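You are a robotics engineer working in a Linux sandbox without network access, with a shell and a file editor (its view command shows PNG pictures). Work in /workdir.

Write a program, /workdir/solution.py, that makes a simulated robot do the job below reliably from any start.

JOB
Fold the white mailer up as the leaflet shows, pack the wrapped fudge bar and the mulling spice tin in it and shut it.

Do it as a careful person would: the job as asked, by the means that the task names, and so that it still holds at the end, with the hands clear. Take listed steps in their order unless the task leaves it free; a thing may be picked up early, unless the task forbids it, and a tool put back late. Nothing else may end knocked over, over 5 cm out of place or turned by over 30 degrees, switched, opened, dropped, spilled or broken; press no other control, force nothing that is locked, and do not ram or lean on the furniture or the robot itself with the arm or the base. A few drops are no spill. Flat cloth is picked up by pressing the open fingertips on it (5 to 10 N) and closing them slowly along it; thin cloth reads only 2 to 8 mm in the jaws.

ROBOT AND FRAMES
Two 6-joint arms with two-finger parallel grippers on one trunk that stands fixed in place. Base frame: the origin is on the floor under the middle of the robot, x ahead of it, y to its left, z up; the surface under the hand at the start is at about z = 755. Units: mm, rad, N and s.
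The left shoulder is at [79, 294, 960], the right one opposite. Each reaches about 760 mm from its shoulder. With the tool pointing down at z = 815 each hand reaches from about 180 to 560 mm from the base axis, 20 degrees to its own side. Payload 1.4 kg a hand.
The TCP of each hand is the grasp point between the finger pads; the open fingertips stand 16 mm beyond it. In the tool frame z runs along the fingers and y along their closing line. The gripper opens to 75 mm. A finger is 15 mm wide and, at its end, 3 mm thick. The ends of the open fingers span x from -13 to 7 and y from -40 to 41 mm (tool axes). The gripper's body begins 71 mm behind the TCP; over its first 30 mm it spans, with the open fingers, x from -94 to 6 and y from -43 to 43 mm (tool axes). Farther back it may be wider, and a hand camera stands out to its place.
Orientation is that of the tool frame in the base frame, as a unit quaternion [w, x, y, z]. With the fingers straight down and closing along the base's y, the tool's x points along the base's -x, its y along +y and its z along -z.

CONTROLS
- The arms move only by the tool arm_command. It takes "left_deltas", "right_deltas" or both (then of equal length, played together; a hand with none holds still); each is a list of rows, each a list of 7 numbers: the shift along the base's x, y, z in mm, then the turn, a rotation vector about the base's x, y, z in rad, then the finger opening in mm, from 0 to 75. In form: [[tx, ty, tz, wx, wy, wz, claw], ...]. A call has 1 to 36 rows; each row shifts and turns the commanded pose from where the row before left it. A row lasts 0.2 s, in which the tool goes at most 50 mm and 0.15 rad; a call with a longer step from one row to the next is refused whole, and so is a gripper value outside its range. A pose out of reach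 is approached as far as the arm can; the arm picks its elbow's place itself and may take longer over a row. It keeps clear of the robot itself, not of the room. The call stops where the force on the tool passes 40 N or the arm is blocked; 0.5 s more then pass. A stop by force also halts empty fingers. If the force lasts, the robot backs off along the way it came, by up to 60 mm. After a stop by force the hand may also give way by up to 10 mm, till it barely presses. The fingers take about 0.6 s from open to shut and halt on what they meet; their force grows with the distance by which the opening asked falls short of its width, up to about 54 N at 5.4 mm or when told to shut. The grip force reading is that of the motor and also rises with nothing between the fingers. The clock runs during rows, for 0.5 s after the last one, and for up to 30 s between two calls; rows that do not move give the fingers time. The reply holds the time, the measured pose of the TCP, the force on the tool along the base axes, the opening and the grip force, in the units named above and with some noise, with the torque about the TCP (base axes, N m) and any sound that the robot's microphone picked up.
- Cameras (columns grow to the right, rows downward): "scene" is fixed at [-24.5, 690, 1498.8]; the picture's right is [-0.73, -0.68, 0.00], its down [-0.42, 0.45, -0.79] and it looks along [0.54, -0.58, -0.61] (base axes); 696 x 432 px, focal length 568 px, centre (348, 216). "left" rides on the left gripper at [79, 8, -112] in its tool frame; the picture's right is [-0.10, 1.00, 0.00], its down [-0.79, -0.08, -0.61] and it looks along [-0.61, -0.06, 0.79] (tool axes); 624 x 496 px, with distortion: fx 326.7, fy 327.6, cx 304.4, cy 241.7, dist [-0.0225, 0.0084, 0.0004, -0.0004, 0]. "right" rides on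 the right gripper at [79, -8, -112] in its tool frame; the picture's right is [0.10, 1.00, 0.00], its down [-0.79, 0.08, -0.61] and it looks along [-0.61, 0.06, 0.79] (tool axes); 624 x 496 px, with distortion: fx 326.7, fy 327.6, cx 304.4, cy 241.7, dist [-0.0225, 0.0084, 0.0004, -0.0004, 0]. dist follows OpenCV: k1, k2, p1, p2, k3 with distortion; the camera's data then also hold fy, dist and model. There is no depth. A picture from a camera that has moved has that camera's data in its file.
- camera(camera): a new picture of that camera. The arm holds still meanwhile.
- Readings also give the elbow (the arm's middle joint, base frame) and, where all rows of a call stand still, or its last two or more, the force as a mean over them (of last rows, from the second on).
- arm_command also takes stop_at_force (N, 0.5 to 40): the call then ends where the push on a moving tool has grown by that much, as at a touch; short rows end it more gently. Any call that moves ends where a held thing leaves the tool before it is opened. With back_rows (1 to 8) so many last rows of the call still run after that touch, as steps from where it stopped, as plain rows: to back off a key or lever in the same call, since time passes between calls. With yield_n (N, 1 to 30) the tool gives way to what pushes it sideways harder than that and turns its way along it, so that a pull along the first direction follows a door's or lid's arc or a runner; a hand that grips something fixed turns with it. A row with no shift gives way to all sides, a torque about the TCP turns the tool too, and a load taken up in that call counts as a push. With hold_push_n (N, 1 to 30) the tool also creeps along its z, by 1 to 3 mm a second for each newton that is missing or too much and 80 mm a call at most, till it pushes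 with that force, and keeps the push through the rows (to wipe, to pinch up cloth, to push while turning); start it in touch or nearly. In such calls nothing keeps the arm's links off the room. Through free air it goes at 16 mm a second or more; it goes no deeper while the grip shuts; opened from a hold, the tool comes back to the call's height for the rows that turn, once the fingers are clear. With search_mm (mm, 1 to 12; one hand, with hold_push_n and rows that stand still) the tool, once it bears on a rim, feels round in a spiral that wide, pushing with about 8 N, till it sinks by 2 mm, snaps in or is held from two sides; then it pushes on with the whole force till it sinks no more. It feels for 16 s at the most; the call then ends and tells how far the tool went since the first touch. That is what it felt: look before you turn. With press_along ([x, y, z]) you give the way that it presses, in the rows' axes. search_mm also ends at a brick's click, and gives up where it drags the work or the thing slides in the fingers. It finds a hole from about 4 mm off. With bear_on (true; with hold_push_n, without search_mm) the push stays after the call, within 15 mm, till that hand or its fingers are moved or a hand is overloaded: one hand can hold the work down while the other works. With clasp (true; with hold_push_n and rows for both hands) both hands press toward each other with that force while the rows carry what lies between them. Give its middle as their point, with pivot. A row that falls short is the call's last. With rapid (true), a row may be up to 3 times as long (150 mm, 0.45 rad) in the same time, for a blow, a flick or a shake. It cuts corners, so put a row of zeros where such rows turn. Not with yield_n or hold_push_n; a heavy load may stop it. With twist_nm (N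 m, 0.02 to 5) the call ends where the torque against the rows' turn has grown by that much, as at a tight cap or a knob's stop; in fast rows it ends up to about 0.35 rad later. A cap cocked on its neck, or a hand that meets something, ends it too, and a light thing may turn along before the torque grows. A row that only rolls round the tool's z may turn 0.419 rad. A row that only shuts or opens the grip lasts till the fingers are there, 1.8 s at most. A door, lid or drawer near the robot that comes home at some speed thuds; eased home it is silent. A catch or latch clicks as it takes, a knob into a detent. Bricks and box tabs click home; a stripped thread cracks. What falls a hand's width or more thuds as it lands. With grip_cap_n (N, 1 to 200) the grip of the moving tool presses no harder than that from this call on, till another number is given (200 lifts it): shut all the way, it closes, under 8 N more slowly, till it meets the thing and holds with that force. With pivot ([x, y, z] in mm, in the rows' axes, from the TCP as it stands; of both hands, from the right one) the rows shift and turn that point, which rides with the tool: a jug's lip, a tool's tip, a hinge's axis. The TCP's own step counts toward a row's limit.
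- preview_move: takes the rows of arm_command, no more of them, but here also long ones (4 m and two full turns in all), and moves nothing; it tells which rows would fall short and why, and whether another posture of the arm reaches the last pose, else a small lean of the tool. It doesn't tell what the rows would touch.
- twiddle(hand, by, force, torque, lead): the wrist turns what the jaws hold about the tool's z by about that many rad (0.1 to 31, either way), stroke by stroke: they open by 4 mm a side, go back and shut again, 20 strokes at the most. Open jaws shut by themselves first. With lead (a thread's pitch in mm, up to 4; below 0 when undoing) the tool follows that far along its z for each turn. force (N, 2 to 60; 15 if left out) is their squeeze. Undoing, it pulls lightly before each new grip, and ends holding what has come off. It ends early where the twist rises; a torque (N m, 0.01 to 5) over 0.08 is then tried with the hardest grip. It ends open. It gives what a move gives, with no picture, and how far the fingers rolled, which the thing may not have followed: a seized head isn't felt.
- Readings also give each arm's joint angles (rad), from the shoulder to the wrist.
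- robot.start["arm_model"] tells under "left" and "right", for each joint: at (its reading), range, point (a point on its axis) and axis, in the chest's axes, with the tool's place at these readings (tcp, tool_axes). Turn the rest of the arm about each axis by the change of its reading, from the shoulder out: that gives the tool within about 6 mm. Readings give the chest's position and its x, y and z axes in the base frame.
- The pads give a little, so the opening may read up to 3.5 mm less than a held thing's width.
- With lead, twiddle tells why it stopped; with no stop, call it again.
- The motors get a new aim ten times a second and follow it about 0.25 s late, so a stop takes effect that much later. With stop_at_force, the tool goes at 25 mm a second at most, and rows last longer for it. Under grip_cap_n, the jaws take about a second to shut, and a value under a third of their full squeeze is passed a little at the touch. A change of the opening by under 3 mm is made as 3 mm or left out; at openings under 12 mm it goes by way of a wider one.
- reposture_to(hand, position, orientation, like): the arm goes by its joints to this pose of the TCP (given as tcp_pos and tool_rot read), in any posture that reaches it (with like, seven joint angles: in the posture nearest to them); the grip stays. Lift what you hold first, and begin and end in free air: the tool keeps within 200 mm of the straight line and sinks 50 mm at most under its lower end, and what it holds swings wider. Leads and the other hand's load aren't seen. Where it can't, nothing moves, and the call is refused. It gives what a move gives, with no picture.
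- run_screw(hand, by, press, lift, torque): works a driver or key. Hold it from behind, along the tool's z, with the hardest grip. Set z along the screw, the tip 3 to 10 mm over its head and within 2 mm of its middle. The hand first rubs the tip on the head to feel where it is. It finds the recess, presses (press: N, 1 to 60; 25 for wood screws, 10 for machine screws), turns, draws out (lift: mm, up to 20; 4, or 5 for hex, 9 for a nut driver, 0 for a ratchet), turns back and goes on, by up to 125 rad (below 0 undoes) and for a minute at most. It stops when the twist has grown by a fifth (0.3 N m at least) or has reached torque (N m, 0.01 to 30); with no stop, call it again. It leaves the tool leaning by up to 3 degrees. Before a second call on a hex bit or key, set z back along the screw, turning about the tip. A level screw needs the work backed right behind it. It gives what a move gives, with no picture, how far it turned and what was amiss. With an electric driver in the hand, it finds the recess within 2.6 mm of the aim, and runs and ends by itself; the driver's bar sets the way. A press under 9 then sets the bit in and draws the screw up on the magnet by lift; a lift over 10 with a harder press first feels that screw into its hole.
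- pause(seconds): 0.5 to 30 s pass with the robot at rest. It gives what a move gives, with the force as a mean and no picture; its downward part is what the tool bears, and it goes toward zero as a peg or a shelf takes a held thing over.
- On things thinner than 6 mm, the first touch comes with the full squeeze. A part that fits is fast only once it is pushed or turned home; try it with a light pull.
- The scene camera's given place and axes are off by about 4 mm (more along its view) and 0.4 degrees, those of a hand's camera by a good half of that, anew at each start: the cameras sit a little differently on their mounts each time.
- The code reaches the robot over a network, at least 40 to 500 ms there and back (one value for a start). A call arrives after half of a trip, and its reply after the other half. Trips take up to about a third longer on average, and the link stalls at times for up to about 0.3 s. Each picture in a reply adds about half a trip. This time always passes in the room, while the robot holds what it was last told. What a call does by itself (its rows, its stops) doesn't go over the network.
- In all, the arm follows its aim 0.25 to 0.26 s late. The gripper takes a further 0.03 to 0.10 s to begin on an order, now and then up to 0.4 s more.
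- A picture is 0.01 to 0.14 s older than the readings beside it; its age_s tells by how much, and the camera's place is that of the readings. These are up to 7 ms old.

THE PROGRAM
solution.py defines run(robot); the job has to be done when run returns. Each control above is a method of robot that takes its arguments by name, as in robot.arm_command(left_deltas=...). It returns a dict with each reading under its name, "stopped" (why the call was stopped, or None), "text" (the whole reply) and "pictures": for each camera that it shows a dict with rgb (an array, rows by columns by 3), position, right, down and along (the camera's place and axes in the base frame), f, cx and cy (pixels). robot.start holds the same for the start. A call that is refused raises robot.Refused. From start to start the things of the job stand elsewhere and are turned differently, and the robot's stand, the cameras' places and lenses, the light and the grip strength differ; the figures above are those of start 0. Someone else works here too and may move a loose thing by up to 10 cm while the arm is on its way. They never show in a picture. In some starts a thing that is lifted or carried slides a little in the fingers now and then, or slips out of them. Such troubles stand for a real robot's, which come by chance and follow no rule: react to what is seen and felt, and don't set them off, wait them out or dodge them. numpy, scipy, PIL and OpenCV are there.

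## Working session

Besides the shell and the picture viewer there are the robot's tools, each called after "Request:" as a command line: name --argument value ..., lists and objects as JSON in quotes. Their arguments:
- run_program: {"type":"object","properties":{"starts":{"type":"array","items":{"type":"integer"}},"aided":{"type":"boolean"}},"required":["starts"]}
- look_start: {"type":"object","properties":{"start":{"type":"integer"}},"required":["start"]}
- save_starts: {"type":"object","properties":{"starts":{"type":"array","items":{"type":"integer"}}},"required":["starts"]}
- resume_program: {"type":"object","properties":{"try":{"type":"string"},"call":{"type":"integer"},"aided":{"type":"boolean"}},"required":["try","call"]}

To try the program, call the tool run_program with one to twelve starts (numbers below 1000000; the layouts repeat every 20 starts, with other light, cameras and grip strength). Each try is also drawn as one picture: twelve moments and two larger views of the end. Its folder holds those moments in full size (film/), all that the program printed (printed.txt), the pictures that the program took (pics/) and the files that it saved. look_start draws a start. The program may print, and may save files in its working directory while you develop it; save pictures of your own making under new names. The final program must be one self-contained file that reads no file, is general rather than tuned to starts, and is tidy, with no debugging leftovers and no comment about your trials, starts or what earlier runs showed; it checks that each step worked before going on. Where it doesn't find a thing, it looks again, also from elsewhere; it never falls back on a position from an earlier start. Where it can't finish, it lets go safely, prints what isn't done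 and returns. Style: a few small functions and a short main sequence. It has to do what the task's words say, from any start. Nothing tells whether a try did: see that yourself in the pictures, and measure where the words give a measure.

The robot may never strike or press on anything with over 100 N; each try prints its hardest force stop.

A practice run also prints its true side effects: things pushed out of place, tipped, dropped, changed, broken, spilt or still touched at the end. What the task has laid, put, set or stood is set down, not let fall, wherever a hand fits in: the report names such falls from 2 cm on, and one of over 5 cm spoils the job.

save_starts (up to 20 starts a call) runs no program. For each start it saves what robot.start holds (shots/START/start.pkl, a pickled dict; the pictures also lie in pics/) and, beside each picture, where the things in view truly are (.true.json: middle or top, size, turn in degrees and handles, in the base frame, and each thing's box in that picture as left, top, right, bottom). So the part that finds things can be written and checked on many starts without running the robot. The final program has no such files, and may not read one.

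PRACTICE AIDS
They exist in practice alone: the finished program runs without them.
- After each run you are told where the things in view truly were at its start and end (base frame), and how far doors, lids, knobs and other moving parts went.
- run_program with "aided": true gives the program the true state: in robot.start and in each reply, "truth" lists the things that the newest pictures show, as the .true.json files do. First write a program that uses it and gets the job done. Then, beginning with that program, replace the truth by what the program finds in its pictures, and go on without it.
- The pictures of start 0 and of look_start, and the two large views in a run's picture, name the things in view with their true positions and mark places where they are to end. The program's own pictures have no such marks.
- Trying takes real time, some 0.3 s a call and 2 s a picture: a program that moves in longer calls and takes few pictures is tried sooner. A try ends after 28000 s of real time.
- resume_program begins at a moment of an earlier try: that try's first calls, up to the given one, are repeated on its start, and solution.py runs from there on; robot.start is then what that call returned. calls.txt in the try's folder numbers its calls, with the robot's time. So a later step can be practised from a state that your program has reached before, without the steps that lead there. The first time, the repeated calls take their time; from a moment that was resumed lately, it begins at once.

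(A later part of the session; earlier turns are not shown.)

```bash
cd /workdir && ls && wc -l src/*.py && cat src/c_steps.py
```

```text
__pycache__
build.sh
chk.py
clr.py
core.py
dev.py
devrun.py
exp_common.py
fake.py
last.sh
mk.sh
o.sh
pics
plan.py
runs
sheet.py
shots
sol.py
solution.py
src
src_063
src_065
src_066
src_066b
src_067
src_068
start0
sub.py
tmp
tr.sh
vis.py
  586 src/a_base.py
  225 src/b_bench.py
  696 src/c_steps.py
 1507 total


# ---------------------------------------------------------------- holding the mailer

@contextmanager
def leaning(b, s, pose, force, grip):
    """Keep a hand pressed down on the mailer meanwhile."""
    b.go(s, At(shift(z=50) @ pose, grip=grip), shift(z=7) @ pose)
    b.go(s, pose, At(pose, down(force)), step=5)
    yield
    pose = b.aim(s)
    b.go(s, pose, shift(z=70) @ pose)
    park(b, s)


@contextmanager
def holding_front(b, s):
    """Grip the front wall, set it upright, bring the mailer to the work place by it and keep it down there."""
    def grip_at(angle):
        return panel_poses({'front': angle})['front'] @ rigid(ry(-90), (-98, s * 41, 1.5)) @ hand(s, (0, 0, 0), -90, 45)
    pose = grip_at(b.angles['front'])
    b.go(s, At(shift(-12, s * 70, 100) @ pose, grip=32), withdrawn(pose, 50), pose)
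    b.grip(s, 0)
    require(b.arms[s].width > 0.7, 'the front wall is not between the fingers')
    b.mailer, b.angles['front'] = WORK_PLACE, 88
    b.go(s, grip_at(88), step=8)
    b.settle(s)
    b.go(s, At(grip_at(88), down(8)))
    yield
    pose = b.aim(s)
    b.go(s, pose, *[At(pose, grip=30)] * 4, withdrawn(pose, 50), shift(-12, s * 70, 100) @ pose)
    park(b, s)


@contextmanager
def holding_lid(b, s, force):
    """Grip the raised lid from the side, set the back wall upright by it and keep it pressed down."""
    def grip_at(angles):
        return panel_poses(angles)['lid'] @ rigid(ry(90), (150, s * 62, 1.5)) @ hand(s, (0, 0, 0), -90, 72)
    pose = grip_at(b.angles)
    b.go(s, hand(s, (20, 230, 160), -90, 55), At(withdrawn(pose, 110), grip=34), pose)
    b.grip(s, 0, rows=4)
    require(b.arms[s].width > 0.7, 'the lid is not between the fingers')
    b.angles.update(back=89, lid=0)
    b.go(s, At(grip_at(b.angles), down(force)), step=8)
    yield
    pose = b.aim(s)
    b.go(s, pose, *[At(pose, grip=34)] * 4, withdrawn(pose, 110))
    park(b, s)


def short_of_leaflet(b, x, y, beyond):
    """A place for the mailer that lies only so far beyond its first one, behind which the leaflet stands."""
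    return shift(min(x, b.first_place[0, 3] + beyond), y, TABLE)


def drag(b, goal, loose={}):
    """Slide the blank to a place on the table, with both hands pressed on its side flaps."""
    poses = {s: hand(s, (-15, 170, 3), -90, 22) for s in SIDES}
    for _ in range(5):
        b.move({s: [At(shift(z=60) @ pose, grip=0)] for s, pose in poses.items()}, step=45)
        b.approach(LEFT, shift(z=60) @ poses[LEFT], loose)
        way = inv(b.mailer) @ goal
        if np.linalg.norm(way[:3, 3]) < 12 and abs(yaw_of(way)) < 4:
            return
        ends = {s: blend(np.eye(4), way, 1.35) @ pose for s, pose in poses.items()}
        pushes = {s: down(6) + 2.7 * unit((ends[s] - poses[s])[:3, 3]) for s in SIDES}
        b.move({s: [shift(z=7) @ pose] for s, pose in poses.items()})
        b.move({s: [pose, At(pose, down(6)), At(pose, pushes[s]), At(ends[s], pushes[s]), At(ends[s], down(3))]
                for s, pose in poses.items()}, step=12)
        b.move({s: [end, shift(z=30) @ end] for s, end in ends.items()})
        b.mailer = goal
    raise Stuck('the mailer does not slide')


# ---------------------------------------------------------------- front and back walls

def spring(angle, rest):
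    """The torque (N mm) with which the crease of the front or back wall resists."""
    return 6 * np.clip(angle - rest, 0, 0.3 * angle + 12)


def peel(b, name, crease, out, length, behind, yaw, pitch, force):
    """Bend a flat panel up a little: one fingertip leans behind its crease, the other hooks its edge, the hand tips."""
    out, width = vec(*out, 0), length + behind
    wide = min(75, width + 9)

    def at(angle, span, grip=None, force=0, lever=1, height=0):
        R = turn(angle * np.cross(out, (0, 0, 1)))
        middle = vec(*crease, CARD + height) - behind * out + R @ out * span / 2
        return At(rigid(R, middle) @ hand(LEFT, (0, 0, 0), yaw, pitch), down(force), grip,
                  np.cross(down(force), lever * R @ out * span / 2))
    b.approach(LEFT, at(-4, wide, wide, height=40))
    b.go(LEFT, at(-4, wide, height=8))
    b.settle(LEFT)
    b.go(LEFT, at(-4, wide), at(-4, wide, force=4, lever=0), at(-4, wide, force=force, lever=0.4), step=4)
    b.go(LEFT, *[at(-4, width, length - 6, force, 0.4)] * 7, grip_cap_n=12)
    for angles in ((4, 12, 20), (29, 38)):
        b.go(LEFT, *[at(a, width - 1 - a / 10, force=force) for a in angles])
    b.wait(4)
    b.go(LEFT, at(30, width - 6, wide, 5), at(23, wide, force=1), at(19, wide, height=8), grip_cap_n=FREE_GRIP)
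    b.go(LEFT, shift(*4 * out[:2], 40) @ b.aim(LEFT))
    b.angles[name] = 16


def from_side(x, y, z):
    """The left hand laid over to its side, so that its fingers can reach in under a panel."""
    return hand(LEFT, (x, y, z), roll=-52)


def raise_lid(b):
    """Get a fingertip under the lid, by way of its left wing, and swing it up so that the back wall stays half raised."""
    def under(angle, rest=0, y=None):
        radius, R = np.interp(angle, (10, 55, 85), (112, 105, 95)), ry(-angle)
        y = y or np.interp(angle, (10, 70), (82, 72))
        force = (spring(angle, rest) + 30 * R[0, 0]) / radius * R[:, 2] + (0, -1.5 * max(0, 1 - angle / 80), 0)
        return At(from_side(*(R @ (radius, y, -2) + (54, 0, 4))), force)
    survey(b, LEFT, {'back': (0, 70)})
    if b.angles['back'] < 25:
        drag(b, short_of_leaflet(b, 312, 30, 22))
        park(b, RIGHT)
        if b.angles['left wing'] < 10:
            peel(b, 'left wing', (176, 77.3), (0, 1), 53.7, 12, 0, 20, 22)
        b.go(LEFT, At(hand(LEFT, (170, 150, 70), 0, 10, -25), grip=0))
        with leaning(b, RIGHT, hand(RIGHT, (-10, 30, 3), -80, 35), 15, 0):
            b.approach(LEFT, from_side(170, 160, 35), {'left wing': (0, 45)})
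            require(b.angles['left wing'] >= 10, 'the left wing stays flat')
            b.go(LEFT, from_side(170, 142, 9))
            b.settle(LEFT)
            b.go(LEFT, from_side(170, 130, 5), At(from_side(168, 84, 5), (0, -2, 0)), step=6)
            b.go(LEFT, *[under(a) for a in range(5, 97, 7)], step=8)
            b.wait(8)
            b.go(LEFT, *[under(a, 50, 78) for a in range(85, 40, -10)], under(33, y=100).pose, under(33, y=180).pose, step=12)
            b.go(LEFT, hand(LEFT, (60, 220, 110), -45, 15, -25))
        b.angles['back'] = 45
        survey(b, LEFT, {'back': (0, 70), 'left wing': (0, 45)})
    require(b.angles['back'] >= 25, 'the lid stays flat')


def ears_of(wall):
    """A wall's ears get bent back a little as it is folded."""
    return {part(s, wall + ' ear'): (-18, 3) for s in SIDES}


def fold_front(b):
    """Push the front wall up and far enough over that it springs back to upright."""
    def at(angle, rest, gap=0, lift=0):
        over, torque = np.interp(angle, (80, 100), (0, 1)), 0.75 * spring(angle, rest)
        edge = np.maximum(on_panel('front', (-116, -55, 0), {'front': angle})[0] + (-1 - gap, 0, lift - 12), (-999, -999, 3))
        face, normal = on_panel('front', (-104, -55, -2), {'front': angle})
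        pose = rigid(ry(np.interp(angle, (20, 100), (-25, -10))), edge + over * (face - edge)) @ hand(LEFT, (0, 0, 0), -90, 28)
        return At(pose, (1 - over) * vec(min(5, torque / 62 / np.sin(np.radians(angle))), 0, 0) + over * normal * torque / 50, 0)
    loose = {'front': (0, 100), 'back': (20, 70)}
    survey(b, LEFT, loose)
    if b.angles['front'] < 10:
        drag(b, shift(x=12) @ WORK_PLACE, {'back': (20, 70)})
        park(b, RIGHT)
        peel(b, 'front', (-54, 50), (-1, 0), 62, 6, -90, 10, 18)
        survey(b, LEFT, loose)
    rest = b.angles['front']
    require(rest >= 10, 'the front wall stays flat')
    if rest < 74:
        b.go(LEFT, at(rest, rest, 12, 60))
        with leaning(b, RIGHT, hand(RIGHT, (-10, 160, 3), -90, 38), 22, 75):
            b.go(LEFT, at(rest, rest, 12, 20))
            b.settle(LEFT)
            b.go(LEFT, at(rest, rest, 12), step=4)
            for angles in np.split(np.linspace(rest, 135, 16), 4):
                b.go(LEFT, *[at(a, rest) for a in angles], step=6)
            b.go(LEFT, At(at(150, rest).pose, (3, 0, -12)))
            b.wait(10)
            b.go(LEFT, at(135, 85), at(120, 85), at(100, 85), at(85, 85, 5), at(75, 85, 10, 60), step=10)
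            park(b, LEFT)
        b.angles.update({'front': 87, **dict.fromkeys(ears_of('front'), -8)})
        survey(b, LEFT, {**loose, **ears_of('front')})
    require(b.angles['front'] >= 74, 'the front wall does not stand')


def push_back_wall(b):
    """Push the back wall over by the lid, far enough that it springs back to upright."""
    def at(angle, rest, y=70):
        radius, torque = np.interp(angle, (90, 125), (90, 80)), 0.75 * spring(angle, rest)
        point, normal = on_panel('lid', (54 + radius, y, -2.5), {'back': angle, 'lid': torque * (1 - 61 / radius) / 5.4})
        return At(from_side(*point), torque / radius * (normal - np.interp(angle, (70, 95), (0.35, 0)) * ry(90) @ normal))
    rest = b.angles['back']
    drag(b, short_of_leaflet(b, 382, 0, 92))
    park(b, LEFT, RIGHT)
    with leaning(b, RIGHT, hand(RIGHT, (5, 178, 3), -90, 38), 22, 75):
        b.go(LEFT, At(hand(LEFT, (60, 200, 100), -45, 15, -25), grip=0), from_side(116, 172, 22), from_side(116, 78, 22))
        for angles in np.split(np.linspace(rest - 3, 132, 12), 4):
            b.go(LEFT, *[at(a, rest) for a in angles], step=8)
            b.wait(2)
        b.go(LEFT, At(at(149, rest).pose, (-3, 0, -12)))
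        b.wait(10)
        b.go(LEFT, *[at(a, 85) for a in (135, 120, 110, 100, 85, 68)], step=10)
        b.go(LEFT, at(68, 85, 190), hand(LEFT, (40, 230, 110), -45, 15, -25))
    b.angles.update({'back': 86, **dict.fromkeys(ears_of('back'), -8)})


def fold_back(b):
    """The side walls only lock if the back wall stays all but upright, so it gets a second push if it needs one."""
    loose = {'front': (55, 100), 'back': (20, 100)}
    survey(b, LEFT, loose)
    for _ in range(2):
        if b.angles['back'] < 85:
            push_back_wall(b)
            survey(b, LEFT, {**loose, **ears_of('back')}, ({}, {'back': 50}))
    require(b.angles['back'] >= 80, 'the back wall does not stand')


# ---------------------------------------------------------------- ears and side walls

WALLS = {'front': (55, 100), 'back': (55, 100)}
ENDS = {-1: 'front', 1: 'back'}


def flatten_wing(b):
    """Twist the left wing, by which the lid was lifted, back out of the hand's way."""
    def at(angle, **others):
        wing = panel_poses({**b.angles, **others, 'left wing': angle})['left wing']
        return wing @ rigid(ry(90), (172, 103.3, 1.5)) @ hand(LEFT, (0, 0, 0), -90, 40)
    pose = at(b.angles['left wing'])
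    b.go(LEFT, At(withdrawn(pose, 60), grip=40), pose)
    b.grip(LEFT, 0, 20)
    b.go(LEFT, at(-14, back=88, lid=0), step=8)
    b.wait(3)
    pose = at(0, back=88, lid=0)
    b.go(LEFT, pose, *[At(pose, grip=40)] * 3, withdrawn(pose, 60), grip_cap_n=FREE_GRIP)
    b.angles['left wing'] = 0


def push_ear(b, s, end):
    """Push an ear in with the shut fingers, far enough that it springs back to square."""
    name = part(s, ENDS[end] + ' ear')

    def at(angle, rest, gap=0):
        lever = np.interp(angle, (0, 45), (43, 34))
        height, pitch = np.interp(angle, (10, 60), (84 + 4 * end, 80)), np.interp(angle, (10, 60), (52 + 5 * end, 43))
        point, normal = on_panel(name, (end * height, s * (85.3 + lever), -gap), {**b.angles, name: angle})
        point += (end * np.interp(angle, (0, 60, 110, 160), (9, 2, 0, -2.5)),
                  s * np.interp(angle, (0, 60, 120, 160), (0, 5, 5, 1)), max(0, height - 52 - point[2]))
        pose = shift(*point) @ hand(s, (0, 0, 0), -90, pitch, 10 + 15 * end)
        return At(pose, normal * np.clip(1.4 * (angle - rest), 0, 25 + angle / 4) / lever)
    rest = b.angles[name]
    pose = at(rest, rest, 9).pose
    b.go(s, At(hand(s, (0, 200, 90), -90, 35), grip=0), shift(0, s * 50, 35) @ pose, shift(0, s * 35, 5) @ pose, pose)
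    b.settle(s)
    for angles in np.split(np.linspace(rest, 145 + 4 * end, 15), 3):
        b.go(s, *[at(a, rest) for a in angles], step=8)
    b.wait(8)
    b.go(s, *[at(a, 95) for a in (135, 120, 100, 80)], step=8)
    b.go(s, shift(0, s * 70, 25) @ b.aim(s))
    b.angles[name] = 89


def fold_ear(b, s, end):
    """The other hand keeps the ear's wall upright meanwhile."""
    name = part(s, ENDS[end] + ' ear')
    loose = {**WALLS, name: (-20, 120)}
    survey(b, -s, WALLS)
    with holding_lid(b, -s, 7) if end > 0 else holding_front(b, -s):
        survey(b, s, {**loose, part(s, 'wing'): (-5, 40)})
        if s == LEFT and b.angles['left wing'] > 10:
            flatten_wing(b)
            survey(b, s, WALLS)
        if b.angles[name] < 78:
            push_ear(b, s, end)
            survey(b, s, loose, ({}, {name: 20}))
    require(b.angles[name] >= 78, f'the {name} does not stay in')


def side_wall(s, outer=90, top=82, inner=98):
    """The angles of a side wall's three creases; locked, unless others are given."""
    return {part(s, 'outer'): outer, part(s, 'top'): top, part(s, 'inner'): inner}


def roll_side(b, s):
    """Lift a side flap and roll it over the ears; the other hand tips the mailer to let a finger under it.
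    A flap that has sprung half open is taken between the open fingers instead."""
    def at(total):
        outer = min(90, total * np.interp(total, (0, 120), (0.8, 0.75)))
        angles = side_wall(s, outer, (total - outer) / 2, (total - outer) / 2)
        lever, depth = np.interp(total, (60, 120, 180, 270), (48, 45, 42, 40)), np.interp(total, (0, 180, 240), (2.5, 2, 0))
        (x, y, z), normal = on_panel(part(s, 'inner'), (0, s * (155.6 + lever), -depth), angles)
        grip = np.interp(total, (125, 160, 200, 235, 270), (0, 72, 72, 48, 12))
        pose = hand(s, (x, s * y, max(z, 6)), 0, np.interp(total, (10, 70), (0, 30)), np.interp(total, (20, 100, 180), (-52, -38, 0)))
        return At(pose @ shift(y=s * grip / 2), normal * np.interp(total, (0, 30, 120, 200, 270), (0, 0.8, 1.5, 2.5, 0)), grip)
    if b.angles[part(s, 'outer')] < 25:
        holder = b.aim(-s)
        b.go(s, At(hand(s, (0, 255, 70), roll=-52), grip=0), hand(s, (0, 245, 10), roll=-52))
        b.settle(s)
        b.go(-s, holder, about(vec(0, -s * 88, 0), rx(s * 9)) @ holder, step=6)
        b.go(s, hand(s, (0, 203, 8), roll=-52), at(15).pose, step=10)
        b.go(-s, holder, At(holder, down(8)), step=6)
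        for totals in (range(25, 170, 10), range(170, 250, 10)):
            b.go(s, *map(at, totals), step=10)
    else:
        b.go(s, At(hand(s, (0, 160, 130), 0, 30, -40), grip=75), hand(s, (0, 140, 58), 0, 30, -40))
< truncated lines 335-395 >
...and (s * y).min() > -1 and (s * y).max() < 75


def look_on_table(b, item, x, y):
    s = item.side
    b.go(s, At(inv(b.mailer) @ hand(s, (x, y, TABLE + 180), pitch=10), grip=0), step=45)
    return spot(b.look(s), item, shift(x + 60, s * y, TABLE), 230)


def search(b, item):
    """The item's pose in the room. Look near where it was last seen first, then from the other places."""
    places = [(450, 330), (350, 330), (280, 260), (440, 440)]
    if item in b.last_seen:
        places.sort(key=lambda place: distance(shift(place[0] + 40, item.side * place[1], TABLE), b.last_seen[item]))
    for place in places:
        pose = look_on_table(b, item, *place)
        if pose is not None:
            b.last_seen[item] = pose
            return pose
    raise Stuck(f'the {item.name} is not in sight')


def draw_nearer(b, item, pose):
    """Slide the item, which lies at a pose in the room, toward the shoulder under the fingertips."""
    s = item.side
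    x, y, _ = pose[:3, 3] - b.arms[s].points[0]
    top = inv(b.mailer) @ rigid(rz(np.degrees(np.arctan2(y, x))), (*pose[:2, 3], TABLE + item.size[2]))

    def at(x, z, force=0):
        return At(top @ hand(LEFT, (x, 0, z), 0, 40), force * (top[:3, :3] @ (-0.4, 0, -1)), 14)
    b.go(s, at(-60, 60), at(-5, 10))
    b.settle(s)
    b.go(s, at(-5, 0), at(-5, 0, 3), at(-85, 0, 3), at(-85, 0), step=6)
    b.go(s, at(-95, 60))


def find(b, item):
    """The item's pose in the room, once it lies where the hand can take it."""
    for _ in range(3):
        pose = search(b, item)
        if easiest_way(b, item.side, level(pose)) is not None:
            return pose
        draw_nearer(b, item, pose)
    raise Stuck(f'the {item.name} lies out of reach')


def cramped(pose):
    """Whether the folded mailer would be in the way of a hand's camera, in taking an item at a pose in the room."""
    x, y, _ = apply(inv(WORK_PLACE) @ pose, (-155, 0, 0))
    return x < 110 and abs(y) < 175


def hovering(pose, height):
    """The fingertips' pose over an item, from which the hand's camera sees it."""
    return shift(z=height) @ pose @ shift(x=-0.3 * height) @ GRASP


def easiest_way(b, s, pose):
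    """How to turn and lean the hand, to take an item at a pose in the room: as upright as leaves the arm some play.
    Gives None if it is out of reach."""
    arm = b.arms[s]

    def ease(way):
        path = [blend(arm.tool(arm.q) @ TIP, hovering(pose @ way, 70), f) for f in np.linspace(0.2, 1, 5)]
        joints = [arm.q]
        try:
            for tips in path + [pose @ way @ GRASP]:
                joints.append(arm.joints_for(tips, joints[-1]))
        except Stuck:
            return 0
        play = np.degrees(np.min([joints[-2:] - arm.limits[:, 0], arm.limits[:, 1] - joints[-2:]]))
        return (play > 4) * (10 + min(play, 14) + play / 100 - way[2, 3] - 6 * cramped(pose @ way))
    way = max((rigid(rz(yaw) @ rx(lean), (0, 0, abs(lean) / 2)) for yaw in (0, 180) for lean in (0, 6, -6)), key=ease)
    return way if ease(way) else None


def pick(b, item, pose):
    """Home in on the item, which was seen at a pose in the room, and grip it softly. Gives its pose in the mailer's frame."""
    s, width = item.side, item.size[1]
    way, pose, height = easiest_way(b, s, level(pose)), inv(b.mailer) @ level(pose), 70
    require(way is not None, f'the {item.name} lies out of reach')
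    for _ in range(6):
        b.go(s, At(hovering(pose @ way, height), grip=75))
        b.settle(s)
        seen = spot(b.look(s), item, b.mailer @ pose, 50)
        require(seen is not None, f'the {item.name} is not where it was seen')
        seen = inv(b.mailer) @ level(seen)
        seen = min(seen, seen @ rigid(rz(180)), key=lambda turned: abs(yaw_of(inv(pose) @ turned)))
        steady, pose = distance(seen, pose) < 8 and abs(yaw_of(inv(pose) @ seen)) < 8, seen
        if steady and height < 70:
            break
        height = 28 if steady else 70
    tips = pose @ way @ GRASP
    b.go(s, At(tips, grip=width + 16), At(tips, down(2)), step=6)
    b.go(s, *[At(tips, down(1), width + 8)] * 2)
    b.grip(s, 0, 5, rows=6)
    require(holds(b, item), f'the {item.name} is not between the fingers')
    return pose @ way


def holds(b, item):
    return abs(b.arms[item.side].width - item.size[1]) < 5


def set_down(b, item, tips):
    """Lower the item till it rests, with the fingertips at that pose, let go of it and lift the hand."""
    s = item.side
    b.go(s, shift(z=5) @ tips, At(tips, down(2)), step=6)
    b.go(s, *[At(tips, grip=item.size[1] + 7)] * 4, grip_cap_n=FREE_GRIP)
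    b.go(s, shift(z=25) @ tips, shift(z=100) @ tips @ shift(x=15), step=12)


def clear_work_place(b, item):
    """If the item lies where the mailer and the hands will need room, swing it outward, just above the table."""
    s, pose = item.side, find(b, item)
    x, y = corners(item, pose)
    if np.any((x < 490) & (s * y < 285)) or cramped(pose @ easiest_way(b, s, level(pose))):
        pose, shoulder = pick(b, item, pose), b.arms[s].points[0]
        x, y, _ = (b.mailer @ pose)[:3, 3]
        goal = inv(b.mailer) @ about(shoulder, rz(np.degrees((s * 360 - y) / (x - shoulder[0])))) @ b.mailer @ pose
        b.go(s, shift(z=10) @ pose @ GRASP, shift(z=10) @ goal @ GRASP, step=15)
        kept = holds(b, item)
        set_down(b, item, goal @ GRASP)
        require(kept, f'the {item.name} has slipped')
        b.last_seen[item] = b.mailer @ goal
    park(b, s)


def hold_on_item(b, item, view):
    """The fingertips' pose in the frame of the item that they carry, as the picture shows it."""
    require(holds(b, item), f'the {item.name} has slipped')
    tips = b.mailer @ b.tips(item.side)
    seen = spot(view, item, tips @ inv(GRASP), 25, vec(3, 3, 5, 2, 10, 3))
    if seen is None:
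        return GRASP
    return min(inv(seen) @ tips, rigid(rz(180)) @ inv(seen) @ tips, key=lambda hold: np.linalg.norm(turn_of(hold @ inv(GRASP))))


def carry_in(b, item, pose):
    """Carry the item from its pose to its place in the mailer; if the mailer is lost from sight, put it back."""
    s, goal, origin = item.side, shift(3, item.side * 30, CARD), b.mailer @ pose
    beside = shift(-25, s * 240, 95) @ GRASP
    b.go(s, shift(z=20) @ pose @ GRASP, shift(z=75) @ pose @ GRASP, beside, shift(x=-25, z=90) @ goal @ GRASP, step=25)
    try:
        hold = hold_on_item(b, item, b.approach(s, shift(z=75) @ goal @ GRASP, PLAY))
    except Stuck:
        if holds(b, item):
            b.go(s, beside, shift(z=75) @ inv(b.mailer) @ origin @ GRASP, step=25)
            set_down(b, item, inv(b.mailer) @ origin @ GRASP)
        raise
    b.go(s, shift(z=40) @ goal @ hold, step=10)
    b.settle(s)
    set_down(b, item, goal @ hold)
    park(b, s)


def pack(b, item):
    survey(b, item.side)
    pose, in_place = look_inside(b, item)
    if not in_place:
        carry_in(b, item, pick(b, item, find(b, item) if pose is None else pose))
        require(look_inside(b, item)[1], f'the {item.name} does not lie in its place')


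# ---------------------------------------------------------------- shutting the lid

def bend_flap(b):
    """The right hand holds the lid while the left pushes the tuck flap over."""
    def at(angle, force, gap=0):
        point, normal = on_panel('flap', (267, 35, -gap), {'back': 89, 'flap': angle})
        return At(hand(LEFT, point, -90, 58), force * normal, 0)
    rest = b.angles['flap']
    with holding_lid(b, RIGHT, 0):
        lid = b.aim(RIGHT)
        b.go(LEFT, At(hand(LEFT, (60, 170, 230), -90, 55), grip=0), withdrawn(at(0, 0, 20).pose, 50), at(0, 0, 20), at(rest, 0, 8))
        b.settle(LEFT)
        path = [at(a, np.interp(a - rest, (0, 30, 100), (0, 2, 3.5)), 1.5) for a in np.linspace(rest, 135, 20)]
        b.steer({LEFT: (path, (1, 0, 1)), RIGHT: ([At(lid, -at.force * (1, 0, 0)) for at in path], (1, 0, 0))})
        b.wait(6)
        b.move({LEFT: [at(115, 2.5), at(95, 1), at(75, 0), at(65, 0, 5)], RIGHT: [lid] * 2}, step=8)
        b.go(LEFT, shift(0, 130, 15) @ b.aim(LEFT))
        park(b, LEFT)
    b.angles['flap'] = 78


def fold_flap(b):
    loose = {'lid': (-12, 20), 'flap': (-25, 100)}
    survey(b, LEFT, loose)
    if b.angles['flap'] < 62:
        bend_flap(b)
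        survey(b, LEFT, loose)
    require(b.angles['flap'] >= 62, 'the tuck flap does not stay bent')


def fold_wing(b, s):
    """Push a wing in by its edge, then pinch it flat against the lid, so that it springs back to square."""
    name = part(s, 'wing')

    def front_tip(x, y, yaw=-90, grip=50):
        return At(hand(s, (x, y, 105), yaw, 75) @ shift(y=s * grip / 2), grip=grip)

    def at(angle, rest):
        load = np.interp(angle, (60, 105), (3.5, 0)) * (rest < 90)
        (x, y, _), normal = on_panel(name, (157, s * 114.3, 0), {'back': 89.5 + load, 'lid': load, name: angle})
        force = normal * np.interp(angle - rest, (0, 30, 110, 140), (0, 1.8, 2.5, 0))
        return front_tip(x, s * y, grip=np.interp(angle, (120, 150), (66, 58)) - x)._replace(force=force)
    loose = {'lid': (-12, 20), name: (-10, 115)}
    survey(b, -s)
    with holding_front(b, -s):
        survey(b, s, loose)
        b.go(s, At(hand(s, (30, 220, 140), -90, 55), grip=50), front_tip(80, 170, -75), front_tip(80, 104, -75))
        b.settle(s)
        b.go(s, front_tip(50, 104, -75), front_tip(7, 101, -75)._replace(force=(-1.3, 0, 0)), step=5)
        for angles in np.split(np.linspace(70, 158, 10), 2):
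            b.go(s, *[at(a, 0) for a in angles], step=8)
        b.wait(6)
        b.go(s, *[at(a, 93) for a in (140, 120, 100, 85)], step=8)
        b.go(s, shift(y=s * 80) @ b.aim(s))
        park(b, s)
    b.angles[name] = 92
    survey(b, s, loose)
    require(b.angles[name] >= 85, f'the {name} does not stay in')


def astride(front, rear):
    """The left hand's pose and opening that put its fingertips on two points."""
    across = rear - front
    return hand(LEFT, (front + rear) / 2, -90, 25, np.degrees(np.arctan2(across[2], across[0]))), np.linalg.norm(across)


def push_lid(lid, force, grip, slope=0, lever=69, gap=0):
    """The rear fingertip on the back of the lid."""
    point, normal = on_panel('lid', (115 + lever, 0, -gap), {'back': 89.5, 'lid': lid})
    return At(astride(point - ry(-slope) @ (grip, 0, 0), point)[0], force * normal, grip)


def pinch_lid(lid, flap, rest, gap=0):
    """One fingertip on the lid and one on its flap, with the force that keeps both bent."""
    angles = {'back': 89.5, 'lid': lid, 'flap': flap}
    (front, on_flap), (rear, on_lid) = on_panel('flap', (251, 0, -gap), angles), on_panel('lid', (184, 0, 0), angles)
    flap_force = 3.8 * (flap - rest) / 31
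    lid_force = max(0.2, (np.interp(lid, (45, 68), (80, 170)) - flap_force * (31 + 105 * np.cos(np.radians(flap)))) / 69)
    pose, grip = astride(front, rear)
    return At(pose, lid_force * on_lid + flap_force * on_flap, grip)


def bend_lid(b):
    """Push the lid well over, so that it stays a third shut and the fingers can get astride it and its flap."""
    rest = b.angles['lid']
    start = push_lid(rest, 0, 0, lever=88, gap=10)
    b.go(LEFT, At(shift(0, 110, 70) @ start.pose, grip=0), shift(z=55) @ start.pose)
    b.settle(LEFT)
    b.go(LEFT, start, step=10)
    path = [push_lid(a, np.interp(a - rest, (0, 20, 50), (0, 1.6, 2.6)), 0, 0, 88, 1.5) for a in np.linspace(rest, 60, 12)]
    b.steer({LEFT: (path, (1, 0, 1))}, 3)
    b.wait(8)
    b.go(LEFT, push_lid(45, 1, 0, 0, 88), push_lid(30, 0, 0, 0, 88, 5), step=8)
    b.go(LEFT, shift(z=50) @ b.aim(LEFT))
    b.angles['lid'] = 33


def tuck_flap(b):
    """With the lid half down, bend the flap under and steer it in behind the front wall. Gives the fingers' opening."""
    rest, lid = b.angles['flap'], np.clip(b.angles['lid'] + 8, 47, 56)
    start = push_lid(b.angles['lid'], 0, 74, -10, 72, 4)
    b.go(LEFT, At(shift(0, 60, 70) @ start.pose, grip=74), shift(z=45) @ start.pose)
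    b.settle(LEFT)
    b.go(LEFT, start, push_lid(lid, 1, 74, -9), step=6)
    path = [pinch_lid(lid, rest, rest, gap) for gap in (9, 4)]
    path += [pinch_lid(lid, flap, rest) for flap in np.linspace(rest + 6, 116, 6)]
    path += [pinch_lid(a, 116, rest) for a in (*np.linspace(lid + 2, 68, 7), 68)]
    b.steer({LEFT: (path, (1, 0, 1.5))}, 4)
    return path[-1].grip


def shut_lid(b):
    rim = hand(RIGHT, (0, 85.5, 64), -90, 50)
    loose = {'lid': (-12, 92), 'flap': (50, 120)}
    survey(b, LEFT, loose, ({}, {'lid': 10, 'flap': 78}))
    if b.angles['lid'] < 82:
        b.go(RIGHT, At(shift(0, -60, 50) @ rim, grip=64))
        b.approach(RIGHT, shift(0, -20, 30) @ rim)
        b.settle(RIGHT)
        with leaning(b, RIGHT, rim, 17, 64):
            survey(b, LEFT, loose)
            if b.angles['lid'] < 25:
                bend_lid(b)
                survey(b, LEFT, loose)
            require(b.angles['lid'] >= 25, 'the lid does not bend')
            grip = tuck_flap(b)
            b.go(LEFT, *[push_lid(lid, force, grip + 3.1 * k, slope) for k, (lid, force, slope) in enumerate(
                ((70, 4, 26), (72, 4, 18), (74, 4, 11), (77, 4, 5), (80, 4, 0), (85, 5, -2), (91, 8, -4)))], step=6)
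            b.wait(5)
            b.go(LEFT, b.aim(LEFT), shift(z=50) @ b.aim(LEFT))
            park(b, LEFT)
        b.angles.update(back=90, lid=91, flap=88)
        survey(b, LEFT, {'lid': (20, 92)}, ({}, {'lid': 45, 'flap': 80}))
    require(b.angles['lid'] >= 82, 'the lid does not stay shut')


# ---------------------------------------------------------------- the job

STEPS = (('find the mailer', find_mailer),
         ('find the fudge bar', partial(clear_work_place, item=FUDGE)),
         ('find the spice tin', partial(clear_work_place, item=TIN)),
         ('raise the lid', raise_lid),
         ('fold the front wall up', fold_front),
         ('fold the back wall up', fold_back),
         *[(f'fold the {SIDES[s]} {ENDS[end]} ear in', partial(fold_ear, s=s, end=end)) for end in ENDS for s in SIDES],
         ('lock the left side wall', partial(lock_side, s=LEFT)),
         ('lock the right side wall', partial(lock_side, s=RIGHT)),
         ('pack the fudge bar', partial(pack, item=FUDGE)),
         ('pack the spice tin', partial(pack, item=TIN)),
         ('fold the tuck flap', fold_flap),
         ('fold the left wing', partial(fold_wing, s=LEFT)),
         ('fold the right wing', partial(fold_wing, s=RIGHT)),
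         ('shut the lid', shut_lid))


def attempt(b, step, tries=4):
    """Do a step, which checks its own result. After a failure let go and begin it anew."""
    for _ in range(tries):
        try:
            step(b)
            return True
        except (Stuck, b.robot.Refused) as trouble:
            print('Trouble:', trouble)
            let_go(b)
    return False


def run(robot):
    b = Bench(robot)
    for k, (_, step) in enumerate(STEPS):
        if not attempt(b, step):
            print('Not done:', '; '.join(what for what, _ in STEPS[k:]))
            return
    print('The mailer is folded, packed and shut.')
```

```bash
cd /workdir && sed -n 333,398p src/c_steps.py && cat src/b_bench.py && cat mk.sh tr.sh o.sh build.sh
```

```text
    b.angles.update({**side_wall(s), part(s, 'front ear'): 90, part(s, 'back ear'): 90}, front=88, back=89)
    b.clicks = 0


# ---------------------------------------------------------------- packing

PLAY = {'front': (87, 90), 'lid': (-3, 4)}


def level(pose):
    return rigid(rz(yaw_of(pose)), pose[:3, 3])


def corners(item, pose):
    return apply(pose, [(i * item.size[0] / 2, j * item.size[1] / 2, 0) for i in SIDES for j in SIDES])[:, :2].T


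def look_inside(b, item):
    """The item's pose in the room if it lies in the mailer, and whether it leaves room for the rest there."""
    s = item.side
    view = b.approach(s, At(hand(s, (-20, 70, 130), -90, 15), grip=75), PLAY)
    pose = spot(view, item, b.mailer @ shift(z=CARD), 60)
    park(b, s)
    if pose is None:
        return None, False
    x, y = corners(item, inv(b.mailer) @ pose)
    return pose, x.min() > -49 and x.max() < 58 and (s * y).min() > -1 and (s * y).max() < 75


def look_on_table(b, item, x, y):
    s = item.side
    b.go(s, At(inv(b.mailer) @ hand(s, (x, y, TABLE + 180), pitch=10), grip=0), step=45)
    return spot(b.look(s), item, shift(x + 60, s * y, TABLE), 230)


def search(b, item):
    """The item's pose in the room. Look near where it was last seen first, then from the other places."""
    places = [(450, 330), (350, 330), (280, 260), (440, 440)]
    if item in b.last_seen:
        places.sort(key=lambda place: distance(shift(place[0] + 40, item.side * place[1], TABLE), b.last_seen[item]))
    for place in places:
        pose = look_on_table(b, item, *place)
        if pose is not None:
            b.last_seen[item] = pose
            return pose
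    raise Stuck(f'the {item.name} is not in sight')


def draw_nearer(b, item, pose):
    """Slide the item, which lies at a pose in the room, toward the shoulder under the fingertips."""
    s = item.side
    x, y, _ = pose[:3, 3] - b.arms[s].points[0]
    top = inv(b.mailer) @ rigid(rz(np.degrees(np.arctan2(y, x))), (*pose[:2, 3], TABLE + item.size[2]))

    def at(x, z, force=0):
        return At(top @ hand(LEFT, (x, 0, z), 0, 40), force * (top[:3, :3] @ (-0.4, 0, -1)), 14)
    b.go(s, at(-60, 60), at(-5, 10))
    b.settle(s)
    b.go(s, at(-5, 0), at(-5, 0, 3), at(-85, 0, 3), at(-85, 0), step=6)
    b.go(s, at(-95, 60))


def find(b, item):
    """The item's pose in the room, once it lies where the hand can take it."""
    for _ in range(3):
        pose = search(b, item)


# ---------------------------------------------------------------- moving and looking

WORK_PLACE = shift(385, 0, TABLE)
FREE_GRIP = 200


class At(NamedTuple):
    """A waypoint: the fingertips' pose, the force that they exert, their opening and their torque (N mm)."""
    pose: np.ndarray
    force: tuple = (0, 0, 0)
    grip: float = None
    torque: tuple = (0, 0, 0)


class Bench:
    """Both arms, and what is known of the mailer: its place in the room and the angles of its creases."""

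    def __init__(self, robot):
        self.robot = robot
        self.arms = {s: Arm(s, robot.start) for s in SIDES}
        self.mailer = self.first_place = WORK_PLACE
        self.angles = dict.fromkeys(PANELS, 0.0)
        self.last_seen = {}
        self.clicks = 0

    def tips(self, s):
        return inv(self.mailer) @ self.arms[s].tool(self.arms[s].q) @ TIP

    def aim(self, s):
        return inv(self.mailer) @ self.arms[s].tool(self.arms[s].wanted) @ TIP

    def trail(self, s):
        return (self.aim(s) - self.tips(s))[:3, 3]

    def go(self, s, *path, **options):
        self.move({s: path}, **options)

    def move(self, paths, step=30, **options):
        """Take the hands through their waypoints (or bare poses) together, by at most step in a row."""
        aims = {s: [(self.mailer @ self.aim(s), self.arms[s].push, self.arms[s].grip)] for s in paths}
        for k in range(max(map(len, paths.values()))):
            legs = {s: (aims[s][-1], self.in_room(path[k], aims[s][-1][2]) if k < len(path) else aims[s][-1])
                    for s, path in paths.items()}
            n = max(row_count(*leg, step) for leg in legs.values())
            for s, ((A, a, _), (B, b, grip)) in legs.items():
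                aims[s] += [(blend(A, B, f), a + f * (b - a), grip) for f in np.arange(1, n + 1) / n]
        self.play({s: rows[1:] for s, rows in aims.items()}, **options)

    def steer(self, paths, limit=5):
        """Take the hands through their waypoints two at a time, and push the harder the more they are held back.
        paths maps a hand to its waypoints and to the axes along which it makes up for that."""
        extra = {s: np.zeros(3) for s in paths}
        for k in range(0, len(paths[LEFT][0]), 2):
            self.move({s: [at._replace(force=at.force + extra[s]) for at in path[k:k + 2]]
                       for s, (path, _) in paths.items()}, step=6)
            for s, (_, axes) in paths.items():
                extra[s] = np.clip(extra[s] + 0.2 * self.trail(s) * axes, -limit, limit)

    def in_room(self, at, grip):
        at = at if isinstance(at, At) else At(at)
        push = vec(at.force, at.torque) @ self.mailer[:3, :3].T
        return self.mailer @ at.pose, push, grip if at.grip is None else at.grip

    def play(self, aims, **options):
        """Send the aims as rows. Card that gives way between the fingers stops both arms early: go on from there."""
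        arms = {s: copy.copy(self.arms[s]) for s in aims}
        rows = {arm.name + '_deltas': [arm.row(*aim) for aim in aims[s][:36]] for s, arm in arms.items()}
        reply = self.robot.arm_command(**rows, **options)
        self.arms.update(arms)
        self.hear(reply)
        stop, done = reply['stopped'], 36
        idle = {s: [(self.mailer @ self.aim(s), arm.push, arm.grip)] for s, arm in self.arms.items() if s not in aims}
        for s, arm in self.arms.items():
            if stop or s in aims and 'out of reach' in reply['text']:
                arm.restart()
        if stop:
            require('left the tool' in stop, stop)
            if idle:
                self.play(idle)
            done = min(int(re.search(r'row (\d+)', stop)[1]), max(map(len, aims.values())) - 1)
        rest = {s: rows[done:] for s, rows in aims.items()}
        if all(rest.values()):
            self.play(rest, **options)

    def hear(self, reply):
        for arm in self.arms.values():
            arm.read(reply)
        self.clicks += sum(sounds.count('click') for sounds in re.findall(r'heard: (.*)', reply['text']))

    def grip(self, s, width, cap=FREE_GRIP, rows=3):
        """Open or shut the fingers where they are."""
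        self.play({s: [(self.mailer @ self.aim(s), self.arms[s].push, width)] * rows}, grip_cap_n=cap)

    def wait(self, seconds):
        self.hear(self.robot.pause(seconds=seconds))

    def settle(self, s):
        """In free air, make up for what is left of the joints' friction."""
        for _ in range(2):
            if np.linalg.norm(self.trail(s)) > 1.2:
                self.arms[s].learn_lag()
                self.go(s, self.aim(s))

    def look(self, camera):
        """A picture from a hand's camera, or with camera None from the fixed one; the hands are masked in it."""
        name = SIDES.get(camera, 'scene')
        view = View(self.robot.camera(camera=name)['pictures'][name])
        if camera:
            arm = self.arms[camera]
            arm.q = arm.solve(view.pose @ inv(CAMERA_MOUNT[camera]), arm.q)
            view.pose = arm.tool(arm.q) @ arm.mount
        for s, arm in self.arms.items():
            for hull in arm.hand_parts():
                view.hide(apply(inv(view.pose), hull), 5 if s == camera else 8)
        return view

    def sight(self, s, loose, shapes=({},)):
        """Measure the mailer's place and its loose creases (name: low, high) with a hand's camera; gives the picture.
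        Each of the shapes tells angles that it may have in place of the known ones."""
        view, arm = self.look(s), self.arms[s]
        camera, angles = locate(view, self.mailer, [{**self.angles, **shape} for shape in shapes], loose)
        seen, tips = view.pose @ inv(camera), (self.mailer @ self.tips(s))[:3, 3]
        R = rz(yaw_of(seen))
        x, y, z = tips - R @ apply(inv(seen), tips)
        self.mailer, self.angles, arm.bias = rigid(R, (x, y, TABLE)), angles, arm.bias + (0, 0, TABLE - z)
        view.pose = self.mailer @ camera
        return view

    def approach(self, s, at, loose={}, shapes=({},)):
        """Go to a waypoint and look from there, once more if the mailer turns out to lie elsewhere."""
        for _ in range(3):
            expected = self.mailer
            self.go(s, at)
            view = self.sight(s, loose, shapes)
            if distance(self.mailer, expected) < 15:
                return view
        raise Stuck('the mailer does not stay in place')


def row_count(start, end, step):
    (A, a, _), (B, b, _) = start, end
    needs = distance(A, B) / step, np.linalg.norm(turn_of(B @ inv(A))) / 6.3, np.linalg.norm(b[0] - a[0]) / 3
    return int(np.ceil(max(*needs, 0.5)))


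def outlook(b, s):
    """A hand's place of rest: clear of the mailer however it is folded, and with all of it in view."""
    if b.angles[part(s, 'outer')] > 80:
        return At(hand(s, (-10, 150, 190), -90, 30), grip=0)
    return At(hand(s, (-10, 215, 205), -90, 17), grip=75)


def park(b, *hands):
    b.move({s: [outlook(b, s)] for s in hands}, step=45)


def survey(b, s, loose={}, shapes=({},)):
    """Look at the mailer from the hand's place of rest, and if that fails from nearer the robot."""
    try:
        b.approach(s, outlook(b, s), loose, shapes)
    except Stuck:
        b.approach(s, At(hand(s, (-70, 140, 200), -65, 15), grip=75), loose, shapes)
        park(b, s)


def let_go(b):
    """Open both hands a little, draw them back the way they point and park them."""
    for s in sorted(SIDES, key=lambda s: b.arms[s].push[0, 2], reverse=True):
        with suppress(Stuck, b.robot.Refused):
            pose = b.tips(s)
            if pose[2, 3] < 170:
                b.go(s, *[At(pose, grip=min(75, b.arms[s].width + 12))] * 3, grip_cap_n=FREE_GRIP)
                b.go(s, withdrawn(pose, 70), step=10)
        with suppress(Stuck, b.robot.Refused):
            park(b, s)


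# ---------------------------------------------------------------- finding the mailer

def calibrate(b, sightings):
    """Fit the arms' errors and the mailer's place to camera poses seen against the blank; gives the typical miss."""
    guess = b.mailer

    def misses(x):
        b.mailer, out = shift(*30 * x[18:20]) @ guess @ rigid(rz(30 * x[20])), [x]
        for arm, errors in zip(b.arms.values(), x[:18].reshape(2, 9)):
            arm.offsets, arm.bias = errors[:6] * JOINT_ERROR, errors[6:] * 7
        for s, q, camera in sightings:
            told, seen = b.arms[s].tool(q) @ TIP, b.mailer @ camera @ inv(b.arms[s].mount) @ TIP
            out += [(seen - told)[:3, 3], turn_of(seen @ inv(told)) / 0.35]
        return np.concatenate(out)
    x = least_squares(misses, np.zeros(21), loss='soft_l1', f_scale=1.5).x
    return np.sqrt(np.mean(misses(x)[21:] ** 2))


def sight_blank(b, s, pose, first):
    """The joint readings at a pose over the flat blank, and the camera's true pose there."""
    b.go(s, At(pose, grip=75), step=45)
    b.settle(s)
    view, arm = b.look(s), b.arms[s]
    if first:
        arm.mount = fit_mount(view, arm)
    return s, arm.q, locate(view, b.mailer, [b.angles], {}, doubt=3)[0]


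def find_mailer(b):
    """Find the flat blank, and learn from views of it how far the arms' readings are off."""
    for camera in (None, LEFT, RIGHT):
        view = b.look(camera)
        support, pose = search_place(view, inv(WORK_PLACE) @ view.pose, b.angles, 200)
        if support > 60:
            break
    require(support > 60, 'the flat mailer is not in sight')
    b.mailer = b.first_place = view.pose @ inv(pose)
    park(b, LEFT, RIGHT)
    sightings = []
    for s in SIDES:
        poses = (hand(s, (-50, 40, 95), -25, 12), hand(s, (40, 60, 50), -20, 10, -25), hand(s, (0, 110, 70), -80, 15),
                 hand(s, (-20, 150, 60), -90, 30))
        for pose in poses:
            sightings.append(sight_blank(b, s, pose, pose is poses[0]))
            require(calibrate(b, sightings) < 3, 'the views of the mailer do not agree')
        park(b, s)
#!/bin/bash
# mk.sh "kwargs": dev solution.py round the current sol.py
cd /workdir; ./build.sh; printf "import sys\nsys.path.insert(0,'/workdir')\nimport devrun\ndef run(robot): devrun.main(robot,$1)\n" > solution.py
#!/bin/bash
for f in /workdir/runs/$(printf %03d $1)_*; do echo -n "${f##*start}: "; awk '/^STEP/{s=$2} /^Trouble/{sub(/^Trouble: (the )?/,""); printf "[%s %s] ", s, substr($0,1,44)} /^END/{print $2,$3,$4}' $f/out.txt; done
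#!/bin/bash
# o.sh run start from_step [to_step]
sed -n "/STEP $3 /,/STEP $((${4:-99}+1)) /p" /workdir/runs/$(printf %03d $1)_start$2/out.txt | grep -v '^END' | sed -E 's/; the commanded pose.*//; s/heard: //' | cut -c1-${W:-150}
#!/bin/bash
cd /workdir; cat src/a_base.py src/b_bench.py src/c_steps.py > sol.py; python3 -c "import sol"
```

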